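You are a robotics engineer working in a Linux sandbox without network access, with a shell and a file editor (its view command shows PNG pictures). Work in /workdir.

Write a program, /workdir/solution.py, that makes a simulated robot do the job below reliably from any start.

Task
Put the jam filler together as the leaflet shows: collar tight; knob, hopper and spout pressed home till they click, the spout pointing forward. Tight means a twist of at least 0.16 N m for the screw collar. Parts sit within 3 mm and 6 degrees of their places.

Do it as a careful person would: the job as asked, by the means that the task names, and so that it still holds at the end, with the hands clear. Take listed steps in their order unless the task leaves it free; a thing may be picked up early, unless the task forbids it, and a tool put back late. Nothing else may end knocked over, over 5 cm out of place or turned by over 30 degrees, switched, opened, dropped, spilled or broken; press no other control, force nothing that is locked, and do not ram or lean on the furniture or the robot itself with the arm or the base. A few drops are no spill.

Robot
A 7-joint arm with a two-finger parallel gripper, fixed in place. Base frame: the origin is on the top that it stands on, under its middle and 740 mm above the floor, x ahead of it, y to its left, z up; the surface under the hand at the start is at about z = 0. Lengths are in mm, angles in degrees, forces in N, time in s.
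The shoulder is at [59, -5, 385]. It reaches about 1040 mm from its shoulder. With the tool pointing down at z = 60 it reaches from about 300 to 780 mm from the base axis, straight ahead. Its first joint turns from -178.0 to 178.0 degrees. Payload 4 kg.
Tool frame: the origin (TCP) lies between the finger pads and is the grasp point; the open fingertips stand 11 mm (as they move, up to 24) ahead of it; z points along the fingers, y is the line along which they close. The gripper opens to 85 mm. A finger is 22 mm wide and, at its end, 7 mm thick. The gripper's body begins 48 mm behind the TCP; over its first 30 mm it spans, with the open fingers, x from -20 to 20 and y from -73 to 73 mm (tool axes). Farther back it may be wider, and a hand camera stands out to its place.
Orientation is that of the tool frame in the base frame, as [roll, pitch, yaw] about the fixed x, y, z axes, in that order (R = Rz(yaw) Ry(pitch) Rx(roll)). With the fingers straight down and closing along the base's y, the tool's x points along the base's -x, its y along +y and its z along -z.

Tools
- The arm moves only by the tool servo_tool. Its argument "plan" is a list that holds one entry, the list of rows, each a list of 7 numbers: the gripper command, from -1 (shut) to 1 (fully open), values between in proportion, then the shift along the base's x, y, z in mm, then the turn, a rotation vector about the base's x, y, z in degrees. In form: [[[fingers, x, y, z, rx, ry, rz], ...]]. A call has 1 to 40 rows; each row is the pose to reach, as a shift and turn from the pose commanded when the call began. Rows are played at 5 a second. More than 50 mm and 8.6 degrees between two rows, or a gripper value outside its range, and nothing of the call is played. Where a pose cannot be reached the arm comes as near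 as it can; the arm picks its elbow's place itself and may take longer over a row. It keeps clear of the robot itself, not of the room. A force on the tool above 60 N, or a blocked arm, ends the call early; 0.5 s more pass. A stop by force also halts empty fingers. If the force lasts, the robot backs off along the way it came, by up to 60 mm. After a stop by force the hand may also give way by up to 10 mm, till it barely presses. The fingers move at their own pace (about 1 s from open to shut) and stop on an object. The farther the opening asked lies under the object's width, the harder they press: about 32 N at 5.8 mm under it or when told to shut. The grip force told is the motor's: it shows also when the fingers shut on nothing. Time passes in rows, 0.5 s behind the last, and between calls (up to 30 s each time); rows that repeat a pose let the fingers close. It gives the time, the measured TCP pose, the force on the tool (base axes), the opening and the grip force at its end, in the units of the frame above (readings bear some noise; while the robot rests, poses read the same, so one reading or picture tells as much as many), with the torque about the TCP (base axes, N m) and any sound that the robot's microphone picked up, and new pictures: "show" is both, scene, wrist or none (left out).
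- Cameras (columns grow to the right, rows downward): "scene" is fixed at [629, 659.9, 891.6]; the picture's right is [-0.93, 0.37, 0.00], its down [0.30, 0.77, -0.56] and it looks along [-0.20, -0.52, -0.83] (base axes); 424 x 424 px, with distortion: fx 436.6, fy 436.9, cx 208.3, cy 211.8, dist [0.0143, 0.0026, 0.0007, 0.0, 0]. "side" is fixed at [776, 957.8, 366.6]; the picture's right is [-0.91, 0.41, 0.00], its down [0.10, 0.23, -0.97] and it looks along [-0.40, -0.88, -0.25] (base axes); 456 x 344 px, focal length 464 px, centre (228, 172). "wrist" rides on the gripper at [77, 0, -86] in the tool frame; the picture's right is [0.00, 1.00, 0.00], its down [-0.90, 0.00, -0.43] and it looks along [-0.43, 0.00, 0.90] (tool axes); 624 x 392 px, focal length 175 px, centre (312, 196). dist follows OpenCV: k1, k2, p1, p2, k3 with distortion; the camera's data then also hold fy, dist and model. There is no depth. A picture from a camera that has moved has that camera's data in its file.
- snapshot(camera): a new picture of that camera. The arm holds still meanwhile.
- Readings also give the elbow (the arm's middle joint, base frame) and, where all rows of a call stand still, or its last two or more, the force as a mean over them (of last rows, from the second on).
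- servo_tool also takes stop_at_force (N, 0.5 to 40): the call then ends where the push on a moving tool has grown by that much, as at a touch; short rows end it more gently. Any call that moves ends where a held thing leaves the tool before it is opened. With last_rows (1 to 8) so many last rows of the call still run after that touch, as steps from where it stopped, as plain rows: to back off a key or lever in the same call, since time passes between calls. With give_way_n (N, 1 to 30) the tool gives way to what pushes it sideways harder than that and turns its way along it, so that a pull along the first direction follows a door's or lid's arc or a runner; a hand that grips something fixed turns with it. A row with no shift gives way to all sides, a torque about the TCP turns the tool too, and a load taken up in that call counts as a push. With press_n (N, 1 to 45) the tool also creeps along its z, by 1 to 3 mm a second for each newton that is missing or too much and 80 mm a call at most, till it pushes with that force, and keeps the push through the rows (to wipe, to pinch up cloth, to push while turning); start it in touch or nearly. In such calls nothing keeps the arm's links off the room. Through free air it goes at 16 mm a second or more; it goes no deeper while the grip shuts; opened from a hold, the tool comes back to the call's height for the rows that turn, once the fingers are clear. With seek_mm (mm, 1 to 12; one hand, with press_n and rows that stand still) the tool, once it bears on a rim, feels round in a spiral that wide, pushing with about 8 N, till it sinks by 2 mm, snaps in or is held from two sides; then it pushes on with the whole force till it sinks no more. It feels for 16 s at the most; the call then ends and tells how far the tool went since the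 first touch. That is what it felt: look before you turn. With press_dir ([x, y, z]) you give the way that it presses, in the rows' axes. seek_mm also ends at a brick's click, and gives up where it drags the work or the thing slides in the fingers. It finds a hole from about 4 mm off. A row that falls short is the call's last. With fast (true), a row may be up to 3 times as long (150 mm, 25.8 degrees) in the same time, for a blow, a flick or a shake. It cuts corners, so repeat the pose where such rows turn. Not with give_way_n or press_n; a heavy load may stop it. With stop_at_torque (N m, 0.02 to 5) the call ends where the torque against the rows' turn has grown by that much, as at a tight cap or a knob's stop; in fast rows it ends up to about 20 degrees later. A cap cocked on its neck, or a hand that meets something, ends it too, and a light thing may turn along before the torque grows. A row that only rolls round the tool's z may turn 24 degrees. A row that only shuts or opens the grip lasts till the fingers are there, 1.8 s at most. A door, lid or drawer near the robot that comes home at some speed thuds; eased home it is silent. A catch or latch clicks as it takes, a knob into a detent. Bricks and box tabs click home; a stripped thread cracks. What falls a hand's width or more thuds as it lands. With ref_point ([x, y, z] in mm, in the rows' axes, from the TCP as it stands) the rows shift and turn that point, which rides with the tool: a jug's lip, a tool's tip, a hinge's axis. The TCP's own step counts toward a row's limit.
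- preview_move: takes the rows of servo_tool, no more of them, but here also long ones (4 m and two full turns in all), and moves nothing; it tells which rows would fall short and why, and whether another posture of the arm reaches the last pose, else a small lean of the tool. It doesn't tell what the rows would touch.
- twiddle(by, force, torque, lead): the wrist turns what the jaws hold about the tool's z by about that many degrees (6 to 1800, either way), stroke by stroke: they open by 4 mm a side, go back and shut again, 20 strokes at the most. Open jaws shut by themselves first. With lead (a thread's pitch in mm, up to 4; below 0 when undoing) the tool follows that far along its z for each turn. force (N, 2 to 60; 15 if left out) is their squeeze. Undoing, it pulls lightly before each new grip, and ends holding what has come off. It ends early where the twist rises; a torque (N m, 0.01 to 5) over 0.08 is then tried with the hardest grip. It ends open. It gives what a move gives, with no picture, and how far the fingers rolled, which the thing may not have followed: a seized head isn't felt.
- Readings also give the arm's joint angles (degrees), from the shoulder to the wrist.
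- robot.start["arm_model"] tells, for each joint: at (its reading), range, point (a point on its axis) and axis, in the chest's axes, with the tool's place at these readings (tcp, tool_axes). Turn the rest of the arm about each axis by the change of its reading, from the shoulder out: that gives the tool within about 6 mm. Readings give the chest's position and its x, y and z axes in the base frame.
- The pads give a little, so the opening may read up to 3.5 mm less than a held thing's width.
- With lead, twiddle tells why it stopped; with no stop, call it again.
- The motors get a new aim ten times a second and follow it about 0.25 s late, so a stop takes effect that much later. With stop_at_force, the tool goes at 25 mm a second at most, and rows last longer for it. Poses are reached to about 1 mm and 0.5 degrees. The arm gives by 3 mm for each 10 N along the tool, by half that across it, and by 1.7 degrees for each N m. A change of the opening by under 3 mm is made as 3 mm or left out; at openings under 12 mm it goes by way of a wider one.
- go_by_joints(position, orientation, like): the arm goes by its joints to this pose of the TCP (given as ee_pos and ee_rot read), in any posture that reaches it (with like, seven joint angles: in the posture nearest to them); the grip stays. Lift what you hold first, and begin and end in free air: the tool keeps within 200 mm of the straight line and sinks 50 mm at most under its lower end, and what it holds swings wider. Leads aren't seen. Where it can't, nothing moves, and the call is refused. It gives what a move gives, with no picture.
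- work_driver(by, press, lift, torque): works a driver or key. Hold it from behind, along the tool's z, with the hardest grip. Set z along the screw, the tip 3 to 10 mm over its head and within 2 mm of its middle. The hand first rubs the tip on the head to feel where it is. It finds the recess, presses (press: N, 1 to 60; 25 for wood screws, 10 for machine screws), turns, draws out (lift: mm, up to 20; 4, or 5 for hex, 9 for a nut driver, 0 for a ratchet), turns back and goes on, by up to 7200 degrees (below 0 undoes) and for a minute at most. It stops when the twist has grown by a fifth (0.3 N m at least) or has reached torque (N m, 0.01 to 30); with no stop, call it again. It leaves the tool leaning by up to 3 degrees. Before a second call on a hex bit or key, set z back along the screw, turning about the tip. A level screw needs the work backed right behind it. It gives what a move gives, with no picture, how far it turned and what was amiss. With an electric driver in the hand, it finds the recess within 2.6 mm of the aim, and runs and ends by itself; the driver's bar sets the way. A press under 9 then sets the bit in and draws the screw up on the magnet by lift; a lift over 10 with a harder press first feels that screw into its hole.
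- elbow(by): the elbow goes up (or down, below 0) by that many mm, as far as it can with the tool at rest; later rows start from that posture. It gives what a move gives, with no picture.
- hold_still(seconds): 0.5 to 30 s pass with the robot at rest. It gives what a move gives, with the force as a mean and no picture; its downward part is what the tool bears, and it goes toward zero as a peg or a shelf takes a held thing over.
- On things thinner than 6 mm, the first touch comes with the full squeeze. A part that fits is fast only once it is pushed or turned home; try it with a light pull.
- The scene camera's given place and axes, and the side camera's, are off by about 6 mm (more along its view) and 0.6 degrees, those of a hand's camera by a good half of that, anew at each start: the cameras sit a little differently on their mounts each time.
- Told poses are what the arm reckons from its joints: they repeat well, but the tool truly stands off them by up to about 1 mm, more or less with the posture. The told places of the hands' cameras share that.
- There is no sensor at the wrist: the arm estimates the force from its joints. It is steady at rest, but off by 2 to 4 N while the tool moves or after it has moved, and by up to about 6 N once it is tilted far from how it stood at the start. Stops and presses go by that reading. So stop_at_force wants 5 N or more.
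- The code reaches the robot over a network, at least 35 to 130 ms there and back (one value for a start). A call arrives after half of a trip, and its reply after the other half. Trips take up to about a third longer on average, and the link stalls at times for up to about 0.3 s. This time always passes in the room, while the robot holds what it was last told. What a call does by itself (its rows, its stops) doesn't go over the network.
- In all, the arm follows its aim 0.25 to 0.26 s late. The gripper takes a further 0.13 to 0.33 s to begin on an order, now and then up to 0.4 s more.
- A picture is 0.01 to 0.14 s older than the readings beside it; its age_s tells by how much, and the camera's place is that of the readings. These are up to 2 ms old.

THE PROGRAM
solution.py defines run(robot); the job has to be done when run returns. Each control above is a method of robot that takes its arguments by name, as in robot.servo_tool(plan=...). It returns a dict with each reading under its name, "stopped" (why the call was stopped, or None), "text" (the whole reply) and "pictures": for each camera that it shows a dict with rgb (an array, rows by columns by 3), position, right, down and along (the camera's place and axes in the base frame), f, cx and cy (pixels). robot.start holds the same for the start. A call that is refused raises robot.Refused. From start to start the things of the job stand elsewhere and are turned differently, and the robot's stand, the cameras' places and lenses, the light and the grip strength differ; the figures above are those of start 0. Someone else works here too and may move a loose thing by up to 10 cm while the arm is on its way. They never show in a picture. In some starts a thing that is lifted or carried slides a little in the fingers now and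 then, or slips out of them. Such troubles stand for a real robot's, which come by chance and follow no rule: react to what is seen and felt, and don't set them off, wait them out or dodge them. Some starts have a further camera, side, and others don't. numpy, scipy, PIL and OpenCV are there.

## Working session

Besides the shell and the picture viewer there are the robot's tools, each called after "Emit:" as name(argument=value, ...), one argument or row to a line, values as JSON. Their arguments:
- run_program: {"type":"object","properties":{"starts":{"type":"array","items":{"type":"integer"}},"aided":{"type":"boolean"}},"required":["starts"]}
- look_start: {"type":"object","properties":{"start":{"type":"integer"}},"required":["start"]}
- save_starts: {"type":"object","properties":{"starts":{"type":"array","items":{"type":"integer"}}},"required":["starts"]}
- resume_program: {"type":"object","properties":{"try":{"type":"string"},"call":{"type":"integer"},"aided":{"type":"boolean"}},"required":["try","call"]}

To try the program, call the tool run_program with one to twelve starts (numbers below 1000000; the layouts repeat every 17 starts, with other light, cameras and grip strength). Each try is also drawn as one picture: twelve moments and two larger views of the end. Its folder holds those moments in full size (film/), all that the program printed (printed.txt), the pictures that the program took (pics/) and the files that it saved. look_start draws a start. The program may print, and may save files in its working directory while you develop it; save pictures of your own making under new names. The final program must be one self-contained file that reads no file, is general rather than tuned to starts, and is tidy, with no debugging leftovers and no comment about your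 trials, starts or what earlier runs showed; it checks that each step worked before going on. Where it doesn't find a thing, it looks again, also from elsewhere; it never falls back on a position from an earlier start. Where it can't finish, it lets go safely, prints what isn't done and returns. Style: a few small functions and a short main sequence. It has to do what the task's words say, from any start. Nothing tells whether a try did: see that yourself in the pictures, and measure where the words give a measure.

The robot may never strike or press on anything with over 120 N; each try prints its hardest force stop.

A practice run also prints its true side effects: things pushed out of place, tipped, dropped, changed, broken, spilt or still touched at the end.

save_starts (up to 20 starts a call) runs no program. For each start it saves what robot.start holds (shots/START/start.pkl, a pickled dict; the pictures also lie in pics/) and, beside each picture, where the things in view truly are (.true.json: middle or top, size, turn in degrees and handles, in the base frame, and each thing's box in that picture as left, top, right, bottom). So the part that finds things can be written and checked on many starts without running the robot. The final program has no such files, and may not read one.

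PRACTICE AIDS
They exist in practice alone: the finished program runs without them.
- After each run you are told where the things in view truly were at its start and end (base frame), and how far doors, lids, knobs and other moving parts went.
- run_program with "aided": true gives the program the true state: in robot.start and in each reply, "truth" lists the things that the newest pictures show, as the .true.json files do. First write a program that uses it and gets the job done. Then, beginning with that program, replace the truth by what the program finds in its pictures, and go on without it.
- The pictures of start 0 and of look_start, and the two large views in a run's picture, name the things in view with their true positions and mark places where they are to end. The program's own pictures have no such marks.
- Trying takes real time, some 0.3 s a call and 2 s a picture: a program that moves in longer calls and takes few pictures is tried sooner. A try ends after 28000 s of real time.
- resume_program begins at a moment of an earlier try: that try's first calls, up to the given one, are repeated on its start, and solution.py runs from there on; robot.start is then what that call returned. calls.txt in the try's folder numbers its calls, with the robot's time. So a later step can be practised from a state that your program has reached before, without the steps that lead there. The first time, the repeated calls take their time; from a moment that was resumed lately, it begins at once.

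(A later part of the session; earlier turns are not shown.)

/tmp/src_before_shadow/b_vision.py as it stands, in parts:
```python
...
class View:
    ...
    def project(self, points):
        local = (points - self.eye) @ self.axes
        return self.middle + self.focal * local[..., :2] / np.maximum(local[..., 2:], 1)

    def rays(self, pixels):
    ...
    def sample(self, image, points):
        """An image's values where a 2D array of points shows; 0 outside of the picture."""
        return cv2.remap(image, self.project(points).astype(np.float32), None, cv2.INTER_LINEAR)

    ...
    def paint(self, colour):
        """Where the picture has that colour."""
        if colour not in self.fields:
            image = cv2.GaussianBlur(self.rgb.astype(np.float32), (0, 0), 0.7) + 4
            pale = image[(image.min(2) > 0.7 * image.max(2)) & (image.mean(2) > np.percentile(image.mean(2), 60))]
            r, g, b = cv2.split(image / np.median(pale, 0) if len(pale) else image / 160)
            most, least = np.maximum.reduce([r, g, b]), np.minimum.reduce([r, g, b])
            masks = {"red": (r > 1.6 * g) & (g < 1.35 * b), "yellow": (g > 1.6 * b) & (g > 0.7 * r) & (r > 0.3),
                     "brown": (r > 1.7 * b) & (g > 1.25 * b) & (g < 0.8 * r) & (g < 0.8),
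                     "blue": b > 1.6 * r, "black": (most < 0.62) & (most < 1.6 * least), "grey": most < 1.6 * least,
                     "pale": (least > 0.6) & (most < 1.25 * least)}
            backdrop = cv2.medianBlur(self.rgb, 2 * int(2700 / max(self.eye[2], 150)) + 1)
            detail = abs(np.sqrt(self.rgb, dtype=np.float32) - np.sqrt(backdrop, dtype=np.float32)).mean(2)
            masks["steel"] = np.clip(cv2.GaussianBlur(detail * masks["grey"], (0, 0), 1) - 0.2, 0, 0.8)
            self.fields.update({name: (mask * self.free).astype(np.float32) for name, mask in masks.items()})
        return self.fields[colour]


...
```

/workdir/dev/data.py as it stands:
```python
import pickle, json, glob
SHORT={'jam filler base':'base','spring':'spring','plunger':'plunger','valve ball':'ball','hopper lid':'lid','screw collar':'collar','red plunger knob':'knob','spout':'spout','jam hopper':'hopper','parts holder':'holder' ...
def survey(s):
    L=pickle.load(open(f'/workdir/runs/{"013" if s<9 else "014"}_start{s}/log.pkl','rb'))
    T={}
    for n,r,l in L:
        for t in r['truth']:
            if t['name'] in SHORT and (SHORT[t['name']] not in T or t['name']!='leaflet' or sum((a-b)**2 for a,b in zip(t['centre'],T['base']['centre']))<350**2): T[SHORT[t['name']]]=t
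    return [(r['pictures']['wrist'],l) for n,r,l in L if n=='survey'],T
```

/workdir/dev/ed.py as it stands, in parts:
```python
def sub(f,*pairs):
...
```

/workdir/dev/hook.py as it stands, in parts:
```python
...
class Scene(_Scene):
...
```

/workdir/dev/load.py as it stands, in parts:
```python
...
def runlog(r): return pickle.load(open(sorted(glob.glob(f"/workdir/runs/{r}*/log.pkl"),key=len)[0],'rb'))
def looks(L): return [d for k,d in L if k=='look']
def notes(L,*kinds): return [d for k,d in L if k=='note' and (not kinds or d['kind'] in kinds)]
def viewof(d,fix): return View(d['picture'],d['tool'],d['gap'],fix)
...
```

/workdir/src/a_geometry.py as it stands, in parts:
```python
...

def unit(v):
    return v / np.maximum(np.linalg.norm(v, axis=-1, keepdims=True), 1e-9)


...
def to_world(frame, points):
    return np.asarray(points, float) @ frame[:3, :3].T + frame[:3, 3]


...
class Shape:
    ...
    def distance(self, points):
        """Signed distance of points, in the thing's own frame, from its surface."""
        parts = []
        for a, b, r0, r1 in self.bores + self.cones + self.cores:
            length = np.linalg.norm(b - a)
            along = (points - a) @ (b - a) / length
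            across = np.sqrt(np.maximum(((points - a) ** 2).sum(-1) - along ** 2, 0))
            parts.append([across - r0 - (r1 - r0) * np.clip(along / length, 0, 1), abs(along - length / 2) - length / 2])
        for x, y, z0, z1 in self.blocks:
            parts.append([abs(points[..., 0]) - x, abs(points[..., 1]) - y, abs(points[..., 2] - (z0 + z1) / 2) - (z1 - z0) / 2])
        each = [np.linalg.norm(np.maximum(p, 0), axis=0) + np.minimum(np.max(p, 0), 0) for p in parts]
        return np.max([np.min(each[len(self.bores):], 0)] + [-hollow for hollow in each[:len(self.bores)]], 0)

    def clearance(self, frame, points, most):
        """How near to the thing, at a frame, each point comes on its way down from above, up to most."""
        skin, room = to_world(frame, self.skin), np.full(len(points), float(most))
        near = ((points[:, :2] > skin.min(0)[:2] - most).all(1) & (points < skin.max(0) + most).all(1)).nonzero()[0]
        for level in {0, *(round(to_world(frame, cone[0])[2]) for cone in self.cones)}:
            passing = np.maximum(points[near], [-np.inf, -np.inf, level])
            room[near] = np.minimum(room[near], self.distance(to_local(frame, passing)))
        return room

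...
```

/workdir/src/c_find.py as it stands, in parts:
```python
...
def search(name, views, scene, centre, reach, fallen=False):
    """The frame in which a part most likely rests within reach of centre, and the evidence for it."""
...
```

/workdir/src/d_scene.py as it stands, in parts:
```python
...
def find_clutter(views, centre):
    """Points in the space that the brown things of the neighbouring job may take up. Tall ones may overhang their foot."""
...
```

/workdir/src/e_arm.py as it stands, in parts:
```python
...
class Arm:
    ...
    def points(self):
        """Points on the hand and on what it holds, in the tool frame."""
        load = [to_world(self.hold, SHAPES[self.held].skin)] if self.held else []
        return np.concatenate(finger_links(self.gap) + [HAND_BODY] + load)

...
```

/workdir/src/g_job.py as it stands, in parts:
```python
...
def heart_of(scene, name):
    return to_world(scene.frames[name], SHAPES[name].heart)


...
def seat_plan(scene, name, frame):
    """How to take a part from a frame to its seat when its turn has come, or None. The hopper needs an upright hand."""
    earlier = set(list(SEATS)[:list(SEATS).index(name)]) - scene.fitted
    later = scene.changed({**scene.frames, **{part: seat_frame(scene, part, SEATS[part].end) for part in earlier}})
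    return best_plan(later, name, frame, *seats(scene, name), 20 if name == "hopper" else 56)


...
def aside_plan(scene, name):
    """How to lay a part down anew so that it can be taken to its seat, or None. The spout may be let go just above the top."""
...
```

Emit:
run_program(
  starts=[52,53,55,57,58,59,60,62,64,68,71,65],
  aided=true,
)

```text
start 52: the program ran to its end; ended at 937 s after 385 calls; force stops 0; side effects: none; picture: runs/031_start52/film.png
truly, at the start (base frame, mm): jam filler base middle [322.0, 559.0, 53.0], turned -91.0 degrees; spring middle [174.0, 517.0, 18.0], turned -69.0 degrees; plunger middle [416.0, 417.0, 42.0], turned -174.0 degrees; valve ball middle [270.0, 846.0, 9.0], turned -32.0 degrees; hopper lid middle [91.0, 672.0, 17.0], turned -10.0 degrees; screw collar middle [196.0, 424.0, 9.0], turned -17.0 degrees; red plunger knob middle [323.0, 369.0, 14.0], turned -33.0 degrees; spout middle [211.0, 731.0, 13.0], turned -114.0 degrees; jam hopper middle [362.0, 739.0, 60.0], turned 79.0 degrees; door gable middle [406.0, 155.0, 62.0], turned -90.0 degrees; window gable middle [448.0, 155.0, 62.0], turned -90.0 degrees; gingerbread wall middle [364.0, 155.0, 40.0], turned -90.0 degrees; gingerbread wall middle [322.0, 155.0, 40.0], turned -90.0 degrees; biscuit rack middle [385.0, 155.0, 10.0], turned -90.0 degrees; gingerbread chimney middle [330.0, 270.0, 20.0], turned -90.0 degrees; leaflet middle [578.0, 493.0, 133.0], turned -90.0 degrees
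truly, at the end (base frame, mm): jam filler base middle [322.0, 559.0, 53.0], turned -91.0 degrees; spring middle [322.0, 534.0, 63.0], turned -56.0 degrees; plunger middle [322.0, 534.0, 123.0], turned -179.0 degrees; valve ball middle [322.0, 615.0, 35.0], turned -103.0 degrees; hopper lid middle [323.0, 614.0, 155.0], turned -4.0 degrees; screw collar middle [322.0, 534.0, 102.0], turned -22.0 degrees; red plunger knob middle [322.0, 534.0, 167.0], turned -38.0 degrees; spout middle [295.0, 487.0, 74.0], turned -93.0 degrees; jam hopper middle [323.0, 614.0, 95.0], turned -6.0 degrees; parts holder middle [289.0, 753.0, 13.0], turned -101.0 degrees; leaflet middle [578.0, 493.0, 133.0], turned -90.0 degrees; gingerbread chimney middle [330.0, 270.0, 20.0], turned -90.0 degrees; gingerbread roof middle [215.0, 234.0, 10.0], turned -90.0 degrees
collar: the collar isn't where it was
The jam filler is put together.

start 53: the program did not end by itself; ended at 20 s after 15 calls; force stops 0; side effects: none; picture: runs/031_start53/film.png
truly, at the start (base frame, mm): jam filler base middle [512.0, 37.0, 53.0], turned -133.0 degrees; spring middle [399.0, 178.0, 18.0], turned -157.0 degrees; plunger middle [340.0, -16.0, 42.0], turned -50.0 degrees; valve ball middle [430.0, -96.0, 9.0], turned 115.0 degrees; hopper lid middle [470.0, 218.0, 17.0], turned 45.0 degrees; screw collar middle [373.0, 107.0, 9.0], turned 21.0 degrees; red plunger knob middle [318.0, -84.0, 14.0], turned 166.0 degrees; spout middle [509.0, 317.0, 7.0], turned -57.0 degrees; jam hopper middle [696.0, 136.0, 60.0], turned 45.0 degrees; window gable middle [285.0, -349.0, 62.0], turned -135.0 degrees; door gable middle [255.0, -319.0, 62.0], turned -135.0 degrees; leaflet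 middle [626.0, -175.0, 133.0], turned -135.0 degrees; gingerbread wall middle [226.0, -289.0, 40.0], turned -135.0 degrees; gingerbread chimney middle [283.0, -184.0, 20.0], turned -135.0 degrees; biscuit rack middle [240.0, -304.0, 10.0], turned -135.0 degrees; gingerbread wall middle [196.0, -260.0, 40.0], turned -135.0 degrees
truly, at the end (base frame, mm): jam filler base middle [512.0, 37.0, 53.0], turned -133.0 degrees; spring middle [399.0, 178.0, 18.0], turned -157.0 degrees; plunger middle [340.0, -16.0, 42.0], turned -50.0 degrees; valve ball middle [430.0, -96.0, 9.0], turned 115.0 degrees; hopper lid middle [470.0, 218.0, 17.0], turned 45.0 degrees; screw collar middle [373.0, 107.0, 9.0], turned 21.0 degrees; red plunger knob middle [318.0, -84.0, 14.0], turned 166.0 degrees; spout middle [509.0, 317.0, 7.0], turned -57.0 degrees; jam hopper middle [696.0, 136.0, 60.0], turned 45.0 degrees; parts holder middle [643.0, 188.0, 13.0], turned -135.0 degrees

start 55: the program ran to its end; ended at 1150 s after 358 calls; force stops 0; side effects: none; picture: runs/031_start55/film.png
truly, at the start (base frame, mm): jam filler base middle [576.0, 95.0, 53.0], turned -135.0 degrees; spring middle [413.0, 17.0, 18.0], turned -105.0 degrees; plunger middle [624.0, -7.0, 42.0], turned 25.0 degrees; valve ball middle [619.0, 377.0, 9.0], turned -75.0 degrees; hopper lid middle [491.0, 352.0, 17.0], turned 144.0 degrees; screw collar middle [472.0, 203.0, 9.0], turned 3.0 degrees; red plunger knob middle [378.0, 122.0, 14.0], turned -25.0 degrees; spout middle [589.0, 263.0, 7.0], turned 12.0 degrees; jam hopper middle [739.0, 187.0, 60.0], turned 45.0 degrees; parts holder middle [686.0, 240.0, 13.0], turned -135.0 degrees; leaflet middle [747.0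, -75.0, 133.0], turned -136.0 degrees
truly, at the end (base frame, mm): jam filler base middle [576.0, 95.0, 53.0], turned -135.0 degrees; spring middle [560.0, 79.0, 63.0], turned -111.0 degrees; plunger middle [559.0, 78.0, 123.0], turned 23.0 degrees; hopper lid middle [616.0, 134.0, 155.0], turned 143.0 degrees; screw collar middle [558.0, 78.0, 102.0], turned 4.0 degrees; red plunger knob middle [559.0, 78.0, 167.0], turned -30.0 degrees; spout middle [506.0, 63.0, 74.0], turned -135.0 degrees; jam hopper middle [615.0, 134.0, 95.0], turned 23.0 degrees; leaflet middle [747.0, -75.0, 133.0], turned -136.0 degrees; parts holder middle [685.0, 240.0, 13.0], turned -135.0 degrees; gingerbread chimney middle [354.0, -113.0, 20.0], turned -135.0 degrees; gingerbread roof middle [247.0, -57.0, 10.0], turned -135.0 degrees
The jam filler is put together.

start 57: the program ran to its end; ended at 1155 s after 345 calls; force stops 0; side effects: none; picture: runs/031_start57/film.png
truly, at the start (base frame, mm): jam filler base middle [483.0, 23.0, 53.0], turned -138.0 degrees; spring middle [621.0, -8.0, 18.0], turned -15.0 degrees; plunger middle [320.0, -1.0, 42.0], turned 174.0 degrees; valve ball middle [474.0, 180.0, 9.0], turned 25.0 degrees; hopper lid middle [361.0, 236.0, 17.0], turned 112.0 degrees; screw collar middle [387.0, 97.0, 9.0], turned -168.0 degrees; red plunger knob middle [323.0, -129.0, 14.0], turned 118.0 degrees; spout middle [584.0, 320.0, 7.0], turned -63.0 degrees; jam hopper middle [689.0, 115.0, 60.0], turned 44.0 degrees; leaflet middle [661.0, -158.0, 133.0], turned -134.0 degrees; gingerbread chimney middle [283.0, -184.0, 20.0], turned -135.0 degrees; parts holder middle [637.0, 169.0, 13.0], turned -136.0 degrees;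 window gable middle [285.0, -349.0, 62.0], turned -135.0 degrees; door gable middle [255.0, -319.0, 62.0], turned -135.0 degrees; gingerbread wall middle [226.0, -289.0, 40.0], turned -135.0 degrees; gingerbread wall middle [196.0, -260.0, 40.0], turned -135.0 degrees
truly, at the end (base frame, mm): jam filler base middle [483.0, 23.0, 53.0], turned -138.0 degrees; spring middle [465.0, 7.0, 63.0], turned -17.0 degrees; plunger middle [465.0, 6.0, 123.0], turned 174.0 degrees; valve ball middle [524.0, 62.0, 35.0], turned 30.0 degrees; hopper lid middle [524.0, 60.0, 155.0], turned 105.0 degrees; screw collar middle [465.0, 6.0, 102.0], turned -169.0 degrees; red plunger knob middle [465.0, 6.0, 167.0], turned 117.0 degrees; spout middle [412.0, -6.0, 74.0], turned -141.0 degrees; jam hopper middle [524.0, 60.0, 95.0], turned 39.0 degrees; leaflet middle [661.0, -158.0, 133.0], turned -134.0 degrees; parts holder middle [636.0, 169.0, 13.0], turned -136.0 degrees; gingerbread chimney middle [283.0, -184.0, 20.0], turned -135.0 degrees; gingerbread roof middle [176.0, -128.0, 10.0], turned -135.0 degrees
The jam filler is put together.

start 58: the program ran to its end; ended at 1194 s after 339 calls; force stops 0; side effects: none; picture: runs/031_start58/film.png
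truly, at the start (base frame, mm): jam filler base middle [265.0, -650.0, 53.0], turned 140.0 degrees; spring middle [317.0, -556.0, 18.0], turned -67.0 degrees; plunger middle [145.0, -674.0, 42.0], turned -42.0 degrees; valve ball middle [263.0, -466.0, 9.0], turned -48.0 degrees; hopper lid middle [492.0, -501.0, 17.0], turned -146.0 degrees; screw collar middle [30.0, -565.0, 9.0], turned 136.0 degrees; red plunger knob middle [433.0, -604.0, 14.0], turned 144.0 degrees; spout middle [347.0, -433.0, 7.0], turned -46.0 degrees; jam hopper middle [394.0, -814.0, 50.0], turned 100.0 degrees; door gable middle [-107.0, -397.0, 62.0], turned 135.0 degrees; window gable middle [-136.0, -426.0, 62.0], turned 135.0 degrees; gingerbread wall middle [-77.0, -367.0, 40.0], turned 135.0 degrees; gingerbread wall middle [-47.0, -337.0, 40.0], turned 135.0 degrees; biscuit rack middle [-92.0, -382.0, 10.0], turned 135.0 degrees; gingerbread chimney middle [28.0, -424.0, 20.0], turned 135.0 degrees; gingerbread roof middle [84.0, -317.0, 10.0], turned 135.0 degrees
truly, at the end (base frame, mm): jam filler base middle [265.0, -650.0, 53.0], turned 140.0 degrees; spring middle [248.0, -634.0, 63.0], turned -55.0 degrees; plunger middle [247.0, -634.0, 123.0], turned -38.0 degrees; valve ball middle [308.0, -686.0, 35.0], turned 5.0 degrees; hopper lid middle [307.0, -686.0, 155.0], turned -144.0 degrees; screw collar middle [246.0, -634.0, 102.0], turned 133.0 degrees; red plunger knob middle [247.0, -634.0, 167.0], turned 140.0 degrees; spout middle [227.0, -583.0, 74.0], turned 138.0 degrees; jam hopper middle [307.0, -685.0, 95.0], turned -155.0 degrees; leaflet middle [37.0, -791.0, 133.0], turned 135.0 degrees; parts holder middle [382.0, -756.0, 13.0], turned 135.0 degrees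; gingerbread chimney middle [28.0, -424.0, 20.0], turned 135.0 degrees
The jam filler is put together.

start 59: the program ran to its end; ended at 895 s after 373 calls; force stops 0; side effects: none; picture: runs/031_start59/film.png
truly, at the start (base frame, mm): jam filler base middle [365.0, 541.0, 53.0], turned -114.0 degrees; spring middle [237.0, 372.0, 18.0], turned 62.0 degrees; plunger middle [239.0, 624.0, 42.0], turned 95.0 degrees; valve ball middle [143.0, 789.0, 9.0], turned 79.0 degrees; hopper lid middle [88.0, 673.0, 17.0], turned 66.0 degrees; screw collar middle [222.0, 521.0, 9.0], turned -15.0 degrees; red plunger knob middle [116.0, 407.0, 14.0], turned -119.0 degrees; spout middle [128.0, 514.0, 7.0], turned -85.0 degrees; jam hopper middle [342.0, 744.0, 60.0], turned -135.0 degrees; gingerbread chimney middle [330.0, 270.0, 20.0], turned -90.0 degrees; gingerbread roof middle [215.0, 234.0, 10.0], turned -90.0 degrees; gingerbread wall middle [322.0, 155.0, 40.0], turned -90.0 degrees; gingerbread wall middle [364.0, 155.0, 40.0], turned -90.0 degrees; door gable middle [406.0, 155.0, 62.0], turned -90.0 degrees
truly, at the end (base frame, mm): jam filler base middle [365.0, 541.0, 53.0], turned -114.0 degrees; spring middle [356.0, 519.0, 63.0], turned 72.0 degrees; plunger middle [355.0, 518.0, 123.0], turned 100.0 degrees; valve ball middle [388.0, 591.0, 35.0], turned 159.0 degrees; hopper lid middle [388.0, 591.0, 155.0], turned 63.0 degrees; screw collar middle [355.0, 518.0, 102.0], turned -12.0 degrees; red plunger knob middle [355.0, 518.0, 167.0], turned -114.0 degrees; spout middle [311.0, 485.0, 74.0], turned -115.0 degrees; jam hopper middle [388.0, 591.0, 95.0], turned 72.0 degrees; leaflet middle [583.0, 513.0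, 133.0], turned -91.0 degrees; parts holder middle [326.0, 733.0, 13.0], turned -92.0 degrees; gingerbread chimney middle [330.0, 270.0, 20.0], turned -90.0 degrees; door gable middle [406.0, 155.0, 62.0], turned -90.0 degrees; window gable middle [448.0, 155.0, 62.0], turned -90.0 degrees
The jam filler is put together.

start 60: the program ran to its end; ended at 1230 s after 373 calls; force stops 0; side effects: none; picture: runs/031_start60/film.png
truly, at the start (base frame, mm): jam filler base middle [586.0, -377.0, 53.0], turned 165.0 degrees; spring middle [372.0, -447.0, 18.0], turned 97.0 degrees; plunger middle [425.0, -189.0, 42.0], turned -94.0 degrees; valve ball middle [535.0, -257.0, 9.0], turned 176.0 degrees; hopper lid middle [652.0, -159.0, 17.0], turned -84.0 degrees; screw collar middle [535.0, -146.0, 9.0], turned -47.0 degrees; red plunger knob middle [395.0, -249.0, 14.0], turned -35.0 degrees; spout middle [738.0, -147.0, 8.0], turned -152.0 degrees; jam hopper middle [796.0, -269.0, 60.0], turned -77.0 degrees; door gable middle [155.0, -406.0, 62.0], turned 180.0 degrees; window gable middle [155.0, -448.0, 62.0], turned 180.0 degrees; gingerbread wall middle [155.0, -364.0, 40.0], turned 180.0 degrees; gingerbread wall middle [155.0, -322.0, 40.0], turned 180.0 degrees; biscuit rack middle [155.0, -385.0, 10.0], turned 180.0 degrees; gingerbread chimney middle [270.0, -330.0, 20.0], turned 180.0 degrees; gingerbread roof middle [122.0, -215.0, 10.0], turned 180.0 degrees
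truly, at the end (base frame, mm): jam filler base middle [586.0, -377.0, 53.0], turned 165.0 degrees; spring middle [563.0, -371.0, 63.0], turned 94.0 degrees; plunger middle [562.0, -371.0, 123.0], turned -95.0 degrees; valve ball middle [640.0, -391.0, 35.0], turned 167.0 degrees; hopper lid middle [640.0, -392.0, 155.0], turned -91.0 degrees; screw collar middle [562.0, -371.0, 102.0], turned -51.0 degrees; red plunger knob middle [562.0, -371.0, 167.0], turned -36.0 degrees; spout middle [523.0, -334.0, 74.0], turned 164.0 degrees; jam hopper middle [640.0, -391.0, 95.0], turned -18.0 degrees; leaflet middle [539.0, -584.0, 133.0], turned -180.0 degrees; parts holder middle [773.0, -251.0, 13.0], turned -169.0 degrees; gingerbread chimney middle [270.0, -330.0, 20.0], turned 180.0 degrees
spring: the spring isn't where it was
The jam filler is put together.

start 62: the program ran to its end; ended at 824 s after 348 calls; force stops 0; side effects: none; picture: runs/031_start62/film.png
truly, at the start (base frame, mm): jam filler base middle [520.0, 29.0, 53.0], turned -136.0 degrees; spring middle [347.0, -24.0, 18.0], turned 107.0 degrees; plunger middle [376.0, -111.0, 42.0], turned 92.0 degrees; valve ball middle [578.0, -45.0, 9.0], turned 138.0 degrees; hopper lid middle [402.0, 188.0, 17.0], turned 170.0 degrees; screw collar middle [232.0, 66.0, 9.0], turned 82.0 degrees; red plunger knob middle [441.0, -131.0, 14.0], turned 136.0 degrees; spout middle [538.0, 322.0, 7.0], turned -17.0 degrees; jam hopper middle [699.0, 120.0, 60.0], turned 57.0 degrees; leaflet middle [664.0, -160.0, 133.0], turned -136.0 degrees; window gable middle [285.0, -349.0, 62.0], turned -135.0 degrees; gingerbread chimney middle [283.0, -184.0, 20.0], turned -135.0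 degrees; door gable middle [255.0, -319.0, 62.0], turned -135.0 degrees; gingerbread wall middle [226.0, -289.0, 40.0], turned -135.0 degrees; biscuit rack middle [240.0, -304.0, 10.0], turned -135.0 degrees; gingerbread wall middle [196.0, -260.0, 40.0], turned -135.0 degrees
truly, at the end (base frame, mm): jam filler base middle [520.0, 29.0, 53.0], turned -136.0 degrees; spring middle [502.0, 12.0, 63.0], turned 128.0 degrees; plunger middle [502.0, 12.0, 123.0], turned 85.0 degrees; valve ball middle [560.0, 68.0, 35.0], turned 122.0 degrees; hopper lid middle [560.0, 68.0, 155.0], turned 167.0 degrees; screw collar middle [502.0, 12.0, 102.0], turned 89.0 degrees; red plunger knob middle [502.0, 12.0, 167.0], turned 149.0 degrees; spout middle [449.0, -3.0, 74.0], turned -135.0 degrees; jam hopper middle [559.0, 68.0, 95.0], turned 34.0 degrees; parts holder middle [636.0, 161.0, 13.0], turned -123.0 degrees; leaflet middle [664.0, -160.0, 133.0], turned -136.0 degrees
The jam filler is put together.

start 64: the program ran to its end; ended at 1179 s after 478 calls; force stops 0; side effects: none; picture: runs/031_start64/film.png
truly, at the start (base frame, mm): jam filler base middle [315.0, 483.0, 53.0], turned -88.0 degrees; spring middle [425.0, 390.0, 18.0], turned -97.0 degrees; plunger middle [436.0, 441.0, 42.0], turned 144.0 degrees; valve ball middle [134.0, 656.0, 9.0], turned 82.0 degrees; hopper lid middle [156.0, 409.0, 17.0], turned 28.0 degrees; screw collar middle [179.0, 287.0, 9.0], turned -150.0 degrees; red plunger knob middle [344.0, 272.0, 14.0], turned -49.0 degrees; spout middle [393.0, 733.0, -13.0], turned 171.0 degrees; jam hopper middle [390.0, 655.0, 60.0], turned 90.0 degrees
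truly, at the end (base frame, mm): jam filler base middle [315.0, 483.0, 53.0], turned -88.0 degrees; spring middle [315.0, 459.0, 63.0], turned -112.0 degrees; plunger middle [315.0, 458.0, 123.0], turned 144.0 degrees; valve ball middle [313.0, 539.0, 35.0], turned 100.0 degrees; hopper lid middle [314.0, 538.0, 155.0], turned 26.0 degrees; screw collar middle [315.0, 458.0, 102.0], turned -152.0 degrees; red plunger knob middle [315.0, 458.0, 167.0], turned -53.0 degrees; spout middle [290.0, 409.0, 74.0], turned -88.0 degrees; jam hopper middle [313.0, 538.0, 95.0], turned -96.0 degrees; leaflet middle [575.0, 456.0, 133.0], turned -90.0 degrees; parts holder middle [314.0, 655.0, 13.0], turned -90.0 degrees; gingerbread chimney middle [330.0, 170.0, 20.0], turned -90.0 degrees
The jam filler is put together.

start 68: the program ran to its end; ended at 1216 s after 372 calls; force stops 0; side effects: none; picture: runs/031_start68/film.png
truly, at the start (base frame, mm): jam filler base middle [541.0, 83.0, 53.0], turned -134.0 degrees; spring middle [343.0, -83.0, 18.0], turned 155.0 degrees; plunger middle [571.0, -39.0, 42.0], turned -93.0 degrees; valve ball middle [359.0, 173.0, 9.0], turned 83.0 degrees; hopper lid middle [444.0, 287.0, 17.0], turned 15.0 degrees; screw collar middle [409.0, -177.0, 9.0], turned 79.0 degrees; red plunger knob middle [351.0, 31.0, 14.0], turned -23.0 degrees; spout middle [642.0, 298.0, 7.0], turned 30.0 degrees; jam hopper middle [730.0, 144.0, 60.0], turned 57.0 degrees; parts holder middle [642.0, 209.0, 13.0], turned -137.0 degrees
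truly, at the end (base frame, mm): jam filler base middle [541.0, 83.0, 53.0], turned -134.0 degrees; spring middle [524.0, 66.0, 63.0], turned 169.0 degrees; plunger middle [524.0, 65.0, 123.0], turned -99.0 degrees; valve ball middle [580.0, 124.0, 35.0], turned 45.0 degrees; hopper lid middle [580.0, 124.0, 155.0], turned 18.0 degrees; screw collar middle [524.0, 65.0, 102.0], turned 87.0 degrees; red plunger knob middle [524.0, 65.0, 167.0], turned -18.0 degrees; spout middle [471.0, 48.0, 74.0], turned -132.0 degrees; jam hopper middle [579.0, 123.0, 95.0], turned 53.0 degrees; parts holder middle [641.0, 209.0, 13.0], turned -138.0 degrees; leaflet middle [698.0, -130.0, 133.0], turned -137.0 degrees; gingerbread chimney middle [318.0, -149.0, 20.0], turned -135.0 degrees
spring: the spring isn't where it was
The jam filler is put together.

start 71: the program ran to its end; ended at 1184 s after 389 calls; force stops 0; side effects: none; picture: runs/031_start71/film.png
truly, at the start (base frame, mm): jam filler base middle [321.0, -352.0, 53.0], turned -177.0 degrees; spring middle [287.0, -238.0, 18.0], turned 162.0 degrees; plunger middle [127.0, -281.0, 42.0], turned -139.0 degrees; valve ball middle [568.0, -302.0, 9.0], turned -67.0 degrees; hopper lid middle [391.0, -195.0, 17.0], turned 171.0 degrees; screw collar middle [183.0, -173.0, 9.0], turned -147.0 degrees; red plunger knob middle [271.0, -141.0, 14.0], turned 4.0 degrees; spout middle [318.0, -440.0, 12.0], turned -91.0 degrees; jam hopper middle [505.0, -390.0, 60.0], turned 0.0 degrees; parts holder middle [505.0, -315.0, 13.0], turned -180.0 degrees
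truly, at the end (base frame, mm): jam filler base middle [321.0, -352.0, 53.0], turned -177.0 degrees; spring middle [297.0, -353.0, 63.0], turned 162.0 degrees; plunger middle [297.0, -354.0, 123.0], turned -141.0 degrees; valve ball middle [377.0, -347.0, 35.0], turned -128.0 degrees; hopper lid middle [376.0, -349.0, 155.0], turned 174.0 degrees; screw collar middle [296.0, -353.0, 102.0], turned -141.0 degrees; red plunger knob middle [297.0, -354.0, 167.0], turned 1.0 degrees; spout middle [247.0, -330.0, 74.0], turned -178.0 degrees; jam hopper middle [376.0, -349.0, 95.0], turned -1.0 degrees; leaflet middle [318.0, -586.0, 133.0], turned -179.0 degrees; parts holder middle [505.0, -315.0, 13.0], turned 180.0 degrees; gingerbread chimney middle [20.0, -330.0, 20.0], turned 180.0 degrees
The jam filler is put together.

start 65: the program ran to its end; ended at 1202 s after 363 calls; force stops 0; side effects: none; picture: runs/031_start65/film.png
truly, at the start (base frame, mm): jam filler base middle [340.0, 375.0, 53.0], turned -90.0 degrees; spring middle [83.0, 312.0, 18.0], turned -13.0 degrees; plunger middle [191.0, 199.0, 42.0], turned -18.0 degrees; valve ball middle [277.0, 513.0, 9.0], turned -38.0 degrees; hopper lid middle [149.0, 412.0, 17.0], turned 76.0 degrees; screw collar middle [215.0, 301.0, 9.0], turned 12.0 degrees; red plunger knob middle [332.0, 198.0, 14.0], turned 81.0 degrees; spout middle [107.0, 544.0, 10.0], turned 129.0 degrees; jam hopper middle [344.0, 596.0, 60.0], turned 95.0 degrees; parts holder middle [269.0, 589.0, 13.0], turned -85.0 degrees; leaflet middle [548.0, 376.0, 133.0], turned -80.0 degrees
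truly, at the end (base frame, mm): jam filler base middle [340.0, 375.0, 53.0], turned -90.0 degrees; spring middle [340.0, 351.0, 63.0], turned -3.0 degrees; plunger middle [340.0, 350.0, 123.0], turned -23.0 degrees; valve ball middle [339.0, 430.0, 35.0], turned -8.0 degrees; hopper lid middle [340.0, 431.0, 155.0], turned 75.0 degrees; screw collar middle [340.0, 350.0, 102.0], turned 5.0 degrees; red plunger knob middle [340.0, 350.0, 167.0], turned 75.0 degrees; spout middle [314.0, 301.0, 74.0], turned -88.0 degrees; jam hopper middle [340.0, 430.0, 95.0], turned 63.0 degrees; leaflet middle [548.0, 376.0, 133.0], turned -80.0 degrees; parts holder middle [269.0, 588.0, 13.0], turned -85.0 degrees; gingerbread chimney middle [330.0, 70.0, 20.0], turned -90.0 degrees
The jam filler is put together.
```

```bash
cd /workdir; ls -la runs/031_start53; cat runs/031_start53/printed.txt | tail -20; cat runs/031_start53/trace.txt; tail -5 runs/031_start53/calls.txt; free -m; nproc; dmesg 2>/dev/null | tail -5; cat /sys/fs/cgroup/memory.max /sys/fs/cgroup/memory.peak /sys/fs/cgroup/memory.events 2>/dev/null
```

```text
total 1112
drwxr-xr-x   4 agent agent    4096 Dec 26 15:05 .
drwxr-xr-x 106 agent agent    4096 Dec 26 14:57 ..
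-rw-r--r--   1 agent agent     287 Jan  1  1970 calls.txt
drwxr-xr-x   2 agent agent    4096 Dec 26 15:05 film
-rw-r--r--   1 agent agent 1020806 Jan  1  1970 film.png
drwxr-xr-x   2 agent agent    4096 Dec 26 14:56 pics
-rw-r--r--   1 agent agent       0 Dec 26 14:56 printed.txt
-rw-r--r--   1 agent agent   89177 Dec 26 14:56 solution.py
-rw-r--r--   1 agent agent     475 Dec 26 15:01 trace.txt
--- 0 survey base
 15  76s survey base 0.32 err [ 0.9  1.8 -0.5] tilt 0/0 yaw 0.0 
 15 121s survey holder 0.21 err [ 0.1  2.4 -0.5] tilt 0/0 
 15 157s survey hopper 0.45 err [0.9 2.  0. ] tilt 0/0 
 15 180s survey lid 0.39 err [0.5 1.9 0. ] tilt 0/0 
 15 204s survey collar 0.46 err [ 2.   1.7 -0.5] tilt 0/0 
 15 229s survey knob 0.40 err [1.6 2.  0. ] tilt 0/0 
 15 248s survey ball 0.36 err [1.8 1.7 0. ] tilt 0/0 
 15 279s survey plunger 0.25 err [0.7 1.3 0. ] tilt 0/0 
11 15.1 s snapshot
12 17.7 s servo_tool
13 17.7 s snapshot
14 20.1 s servo_tool
15 20.2 s snapshot
               total        used        free      shared  buff/cache   available
Mem:            3984         379        3386          13         454        3605
Swap:              0           0           0
2
```

```bash
cd /workdir && for s in 52 53 55 57 58 59 60 62 64 68 71 65; do echo "$s $(stat -c %y runs/031_start$s/solution.py | cut -c12-19) $(stat -c %y runs/031_start$s/trace.txt | cut -c12-19) $(stat -c %y runs/031_start$s/film | cut -c12-19) | $(grep 'survey [a-z]* [0-9]' runs/031_start$s/trace.txt | awk '{printf "%s ",$2}') | $(grep -m1 'refit base' runs/031_start$s/trace.txt | cut -c1-12) | end $(tail -2 runs/031_start$s/trace.txt | head -1| cut -c1-12)"; done; ls -la --time-style=full-iso runs/031_start53/pics | tail -5; ps aux --sort=-rss | head
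```

```text
52 14:56:55 15:33:22 15:33:58 | 117s 161s 203s 231s 257s 287s 311s 338s 605s 629s  |  23 720s ref | end 385 2183s se
53 14:56:23 15:01:04 15:05:07 | 76s 121s 157s 180s 204s 229s 248s 279s  |  | end  15 248s sur
55 14:56:23 15:36:10 15:36:42 | 79s 132s 170s 201s 227s 250s 273s 301s 574s 603s  |  23 722s ref | end 358 2386s se
57 14:57:18 15:34:58 15:35:41 | 122s 174s 216s 248s 276s 300s 321s 352s 638s 659s  |  23 748s ref | end 345 2256s se
58 14:57:19 15:36:04 15:36:33 | 122s 170s 217s 248s 276s 303s 326s 352s 631s 654s  |  23 764s ref | end 339 2321s se
59 14:56:54 15:32:31 15:33:09 | 116s 161s 204s 236s 262s 292s 314s 343s 620s 649s  |  23 748s ref | end 373 2132s se
60 14:56:23 15:36:36 15:37:05 | 86s 137s 171s 199s 223s 247s 271s 301s 571s 602s  |  23 719s ref | end 373 2412s se
62 14:56:54 15:29:23 15:30:09 | 120s 160s 200s 229s 256s 283s 305s 335s 613s 639s  |  23 748s ref | end 348 1945s se
64 14:56:54 15:40:52 15:41:25 | 124s 170s 209s 239s 268s 294s 317s 345s 620s 649s  |  23 755s ref | end 478 2633s se
68 14:57:18 15:37:54 15:38:22 | 112s 163s 205s 235s 260s 287s 308s 338s 631s 651s 977s  |  23 740s ref | end 372 2432s se
71 14:56:24 15:37:20 15:37:50 | 76s 124s 157s 180s 209s 233s 256s 284s 554s 584s  |  23 703s ref | end 389 2455s se
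65 14:57:19 15:37:05 15:37:38 | 112s 160s 201s 230s 256s 281s 303s 332s 597s 624s  |  23 716s ref | end 363 2383s se
-rw-r--r-- 1 agent agent 328915 1970-01-01 00:00:00.000000000 +0000 013_wrist.png
-rw-r--r-- 1 agent agent    195 1970-01-01 00:00:00.000000000 +0000 016_wrist.json
-rw-r--r-- 1 agent agent 323237 1970-01-01 00:00:00.000000000 +0000 016_wrist.png
-rw-r--r-- 1 agent agent    195 1970-01-01 00:00:00.000000000 +0000 018_wrist.json
-rw-r--r-- 1 agent agent 335325 1970-01-01 00:00:00.000000000 +0000 018_wrist.png
USER       PID %CPU %MEM    VSZ   RSS TTY      STAT START   TIME COMMAND
root         1  0.5  0.3  66172 14188 ?        S<Ll 05:17   3:08 /process_api --firecracker-init --addr 0.0.0.0:2024 --max-ws-buffer-size 32768 --block-local-connections --log-vsock-port 5002 --control-vsock-port 5001 --listen-vsock-port 2024 --tcp-readiness-only --auth-required
agent    32643  0.0  0.1   7112  4236 ?        R    15:42   0:00 ps aux --sort=-rss
agent      444  0.0  0.0   6076  3552 ?        Ss   05:17   0:00 bash /dev/fd/3
agent    32410  0.0  0.0   6076  3288 ?        S    15:42   0:00 bash /dev/fd/3
agent    32644  0.0  0.0   7696  3204 ?        S    15:42   0:00 head
agent    32411  7.2  0.0   5816  2996 ?        S    15:42   0:00 bash /dev/fd/3
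root         2  0.0  0.0      0     0 ?        S    05:17   0:00 [kthreadd]
```

```bash
cd /workdir && cat dev/load.py dev/t7.py | head -60; cat dev/t32.py
```

```text
import sys,glob,pickle,time
sys.path.insert(0,'/workdir/dev')
from data import *
from u import montage
for f in sorted(glob.glob('/workdir/src/*.py')): exec(compile(open(f).read(),f,'exec'))
def toolof(l): return pose(l['ee_pos'],Rotation.from_euler('xyz',l['ee_rot'],degrees=True).as_matrix())
def draw(view,items,c,half=60,n=300):
    import u
    p=dict(rgb=view.rgb,position=view.eye,right=view.axes[:,0],down=view.axes[:,1],along=view.axes[:,2],f=view.focal[0],cx=view.middle[0]+.5,cy=view.middle[1]+.5)
    v=u.virt(p,c,half,n); im=v['rgb'].copy()
    for k,(sh,T) in enumerate(items):
        P,_=sh.outline(to_local(T,view.eye))
        for q in u.proj(v,to_world(T,P)): cv2.circle(im,(int(q[0]*8),int(q[1]*8)),6,[(0,255,0),(255,0,255),(255,255,0)][k%3],-1,cv2.LINE_AA,3)
    return im
_NOTES=[]
def note(*a,**k): pass
def runlog(r): return pickle.load(open(sorted(glob.glob(f"/workdir/runs/{r}*/log.pkl"),key=len)[0],'rb'))
def looks(L): return [d for k,d in L if k=='look']
def notes(L,*kinds): return [d for k,d in L if k=='note' and (not kinds or d['kind'] in kinds)]
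def viewof(d,fix): return View(d['picture'],d['tool'],d['gap'],fix)
def mid(n,F):
    sk=SHAPES[n].skin; return to_world(F,(sk.min(0)+sk.max(0))/2)
np.set_printoptions(precision=2,suppress=True,linewidth=170)
def goodfix(r):
    import os
    f=glob.glob(f'/workdir/runs/{r}*/')[0]+'fix.npy'
    if not os.path.exists(f): np.save(f,calibrate(feature_matches([viewof(d,np.zeros(6)) for d in looks(runlog(r))[:11]])))
    return np.load(f)
def logscene(L,n):
    st=[d for k,d in L if k=='state']; sc=Scene(); sc.frames=dict(n['frames']); sc.fitted=set(n['fitted'])
    if st: sc.others=STAND+[(Shape('grey',(0,0,0),blocks=b),F) for b,F in st[0]['others']]; sc.clutter=cKDTree(st[0]['clutter'])
    return sc
exec(open('/workdir/dev/load.py').read())
def scene_at(L,call):
    st=[d for k,d in L if k=='state' and d['call']<=call][-1]; sc=Scene(); n=[d for d in notes(L) if d['call']<=call][-1]
    sc.frames,sc.fitted=dict(n['frames']),set(n["fitted"]); sc.others=STAND+[(Shape('grey',(0,0,0),blocks=b),f) for b,f in st['others']]; sc.clutter=cKDTree(st['clutter'])
    sc.views=[viewof(d,st['fix']) for d in looks(L)[:7]]
    return sc
if __name__=='__main__':
    L=runlog('016_start2'); sc=scene_at(L,27)
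    for c,g in picks(sc,'spring',sc.frames['spring'])[:6]: print(round(c,2),g.cost,g.tool[:3,2])
    sc=scene_at(L,178); P=picks(sc,'spout',sc.frames['spout']); print(len(P))
    for c,g in P[:12]: print(round(c,2),g.cost,g.width,g.tool[:3,2])
# regression of survey search / base refit / held fits with a given src dir
import sys
src=open('/workdir/dev/load.py').read().replace('/workdir/src/',sys.argv[1]+'/'); exec(src)
R={}
class A: pass
for r in sys.argv[2:]:
    L=runlog(r); st=[d for k,d in L if k=='state'][0]; fix=st['fix']; V=[viewof(d,fix) for d in looks(L)[:7]]
    for n in notes(L,'survey')[:10]:
        if n['name'] in('hopper','collar','plunger') and n['name'] in st['truth']:
            sc=logscene(L,n); t=looks(L)[6]['truth'][n['name']]; F,e=search(n['name'],V,sc,heart_of(sc,'base'),370,False)
            R.setdefault('survey '+n['name'],[]).append([e,np.linalg.norm(mid(n['name'],F)-t['centre'])])
    for n in notes(L,'held'):
        lk=[d for d in looks(L) if d['call']<=n['call']][-1]; v=viewof(lk,fix); sc=logscene(L,n); a=A(); a.tool,a.held,a.hold,a.gap=lk['tool'],n['held'],n['hold'],lk['gap']
        refit_held(a,v); err=mid(a.held,a.tool@a.hold)-n['truth'][a.held]['centre']
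        refit_base(a,sc,[v]); eb=sc.frames['base']@[SEATS[a.held].x,0,0,1]; tb=n['truth']['base']; eb=eb[:2]-(np.array(tb['centre'])+turn(tb['yaw']*Z)@X*SEATS[a.held].x)[:2]
        R.setdefault('aim '+a.held,[]).append([np.linalg.norm(err[:2]-eb),abs(err[2])])
for k,v in R.items(): print(k,len(v),'mean',np.mean(v,0),'min',np.min(v,0),'max',np.max(v,0))
```

```bash
cd /workdir && cp -r src /tmp/src_031 && cat > dev/t35.py <<'E'
import cProfile,pstats
exec(open('/workdir/dev/load.py').read())
L=runlog('031_start55')
st=[d for k,d in L if k=='state'][0]; fix=st['fix']; V=[viewof(d,fix) for d in looks(L)[:7]]
N=notes(L,'survey'); del L
sc=Scene(); sc.frames={'base':N[0]['frame']}
pr=cProfile.Profile(); pr.enable()
sc.clutter=cKDTree(find_clutter(V,heart_of(sc,'base')))
for n in N:
    F,e=search(n['name'],V,sc,heart_of(sc,'base'),370,False); sc.frames[n['name']]=F; print(n['name'],F[:3,3].round(2),round(e,4))
pr.disable(); pstats.Stats(pr).sort_stats('tottime').print_stats(14)
sc.views=V
pr=cProfile.Profile(); pr.enable()
for nm in ('spout','hopper'):
    p=seat_plan(sc,nm,sc.frames[nm]); print(p and p.cost)
    p=aside_plan(sc,nm); print(p and p.cost)
pr.disable(); pstats.Stats(pr).sort_stats('tottime').print_stats(10)
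E
python dev/t35.py | grep -v '^$' | cut -c1-150
```

```text
base [575.96  91.85   0.  ] 0.3039
holder [686.25 237.55   0.  ] 0.2162
hopper [739.42 184.15  10.  ] 0.4739
lid [491.59 349.19   0.  ] 0.3921
collar [472.11 200.34   0.  ] 0.5159
knob [378.25 119.57   0.  ] 0.477
ball [619.63 373.74   0.  ] 0.4386
plunger [623.87 -10.65   0.  ] 0.3064
spout [557.4  283.95   8.69] 0.1074
spring [414.99  13.96   0.  ] 0.1092
         11146445 function calls (11146413 primitive calls) in 72.400 seconds
   Ordered by: internal time
   List reduced from 317 to 14 due to restriction <14>
   ncalls  tottime  percall  cumtime  percall filename:lineno(function)
    14903   20.958    0.001   20.958    0.001 /workdir/src/b_vision.py:34(project)
   296573   15.743    0.000   15.743    0.000 {method 'reduce' of 'numpy.ufunc' objects}
     5626    5.019    0.001   10.146    0.002 /workdir/src/a_geometry.py:137(distance)
      147    3.675    0.025    3.675    0.025 {medianBlur}
    12229    3.133    0.000    3.133    0.000 {remap}
     3932    2.770    0.001    2.775    0.001 /workdir/src/c_find.py:5(batch)
       64    2.265    0.035   32.367    0.506 /workdir/src/c_find.py:25(rough_match)
     3528    1.840    0.001   26.300    0.007 /workdir/src/c_find.py:10(edge_match)
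   182006    1.445    0.000    5.895    0.000 /workdir/src/a_geometry.py:28(unit)
     2912    1.089    0.000   11.020    0.004 /workdir/src/b_vision.py:56(paint)
     5626    1.023    0.000   17.870    0.003 /workdir/src/a_geometry.py:159(outline)
     3542    0.990    0.000    4.718    0.001 /workdir/src/b_vision.py:45(edges)
23.112562965620725
21.121030404210774
2.944963943559568
6.039275836822104
         30070469 function calls (30070461 primitive calls) in 66.353 seconds
   Ordered by: internal time
   List reduced from 218 to 10 due to restriction <10>
   ncalls  tottime  percall  cumtime  percall filename:lineno(function)
  2311255   17.860    0.000   17.860    0.000 {method 'reduce' of 'numpy.ufunc' objects}
   123661   15.387    0.000   31.984    0.000 /workdir/src/a_geometry.py:137(distance)
    38130    7.794    0.000   54.416    0.001 /workdir/src/a_geometry.py:150(clearance)
     1410    3.591    0.003   29.989    0.021 /workdir/src/d_scene.py:51(clearance)
   193560    1.000    0.000    1.046    0.000 /workdir/src/a_geometry.py:62(to_world)
      735    0.753    0.001    0.825    0.001 /workdir/src/e_arm.py:22(joints)
```

```bash
cd /workdir && python - <<'E'
exec(open('/workdir/dev/ed.py').read())
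sub('a_','''def unit(v):
    return v / np.maximum(np.linalg.norm(v, axis=-1, keepdims=True), 1e-9)
''','''def squared(v):
    return np.einsum("...i,...i", v, v)


def unit(v):
    return v / np.sqrt(squared(v) + 1e-18)[..., None]
''',
'''            length = np.linalg.norm(b - a)
            along = (points - a) @ (b - a) / length
            across = np.sqrt(np.maximum(((points - a) ** 2).sum(-1) - along ** 2, 0))
''','''            length, offsets = np.linalg.norm(b - a), points - a
            along = offsets @ (b - a) / length
            across = np.sqrt(np.maximum(squared(offsets) - along ** 2, 0))
''',
'''        each = [np.linalg.norm(np.maximum(p, 0), axis=0) + np.minimum(np.max(p, 0), 0) for p in parts]
''','''        each = [np.linalg.norm(np.maximum(p, 0), axis=0) + np.minimum(p.max(0), 0) for p in map(np.array, parts)]
''',
'''        near = ((points[:, :2] > skin.min(0)[:2] - most).all(1) & (points < skin.max(0) + most).all(1)).nonzero()[0]
        for level in {0, *(round(to_world(frame, cone[0])[2]) for cone in self.cones)}:
''','''        (x, y, z), low, high = points.T, skin.min(0) - most, skin.max(0) + most
        near = ((low[0] < x) & (x < high[0]) & (low[1] < y) & (y < high[1]) & (z < high[2])).nonzero()[0]
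        for level in {0, *(round(to_world(frame, cone[0])[2]) for cone in self.cones)} if len(near) else ():
''')
sub('b_','''        local = (points - self.eye) @ self.axes
        return self.middle + self.focal * local[..., :2] / np.maximum(local[..., 2:], 1)
''','''        local = self.axes.T @ points.reshape(-1, 3).T - (self.eye @ self.axes)[:, None]
        pixels = self.middle[:, None] + self.focal[:, None] * local[:2] / np.maximum(local[2], 1)
        return np.stack(pixels, -1, dtype=np.float32).reshape(*points.shape[:-1], 2)
''',
'''self.project(points).astype(np.float32), None''','''self.project(points), None''',
('''            masks = {"red"''','''        return self.fields[colour]'''),
'''            mask = {"red": (r > 1.6 * g) & (g < 1.35 * b), "yellow": (g > 1.6 * b) & (g > 0.7 * r) & (r > 0.3),
                    "brown": (r > 1.7 * b) & (g > 1.25 * b) & (g < 0.8 * r) & (g < 0.8),
                    "blue": b > 1.6 * r, "black": (most < 0.62) & (most < 1.6 * least),
                    "pale": (least > 0.6) & (most < 1.25 * least), "grey": most < 1.6 * least, "steel": most < 1.6 * least}[colour]
            self.fields[colour] = (self.glints(mask) if colour == "steel" else mask) * self.free
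''')
E
grep -n "fields\[colour\]" -A3 src/b_vision.py; cat dev/ed.py
```

```text
68:            self.fields[colour] = (self.glints(mask) if colour == "steel" else mask) * self.free
69:        return self.fields[colour]
70-
71-
72-def feature_matches(views):
def sub(f,*pairs):
    p=f'/workdir/src/{f}'; import glob; p=glob.glob(p+'*')[0]; s=open(p).read()
    for a,b in zip(pairs[::2],pairs[1::2]):
        if isinstance(a,tuple):
            i=s.index(a[0]); j=s.index(a[1],i) if a[1] else len(s); s=s[:i]+b+s[j:]
        else:
            assert s.count(a)==1,(s.count(a),a); s=s.replace(a,b)
    open(p,'w').write(s)
```

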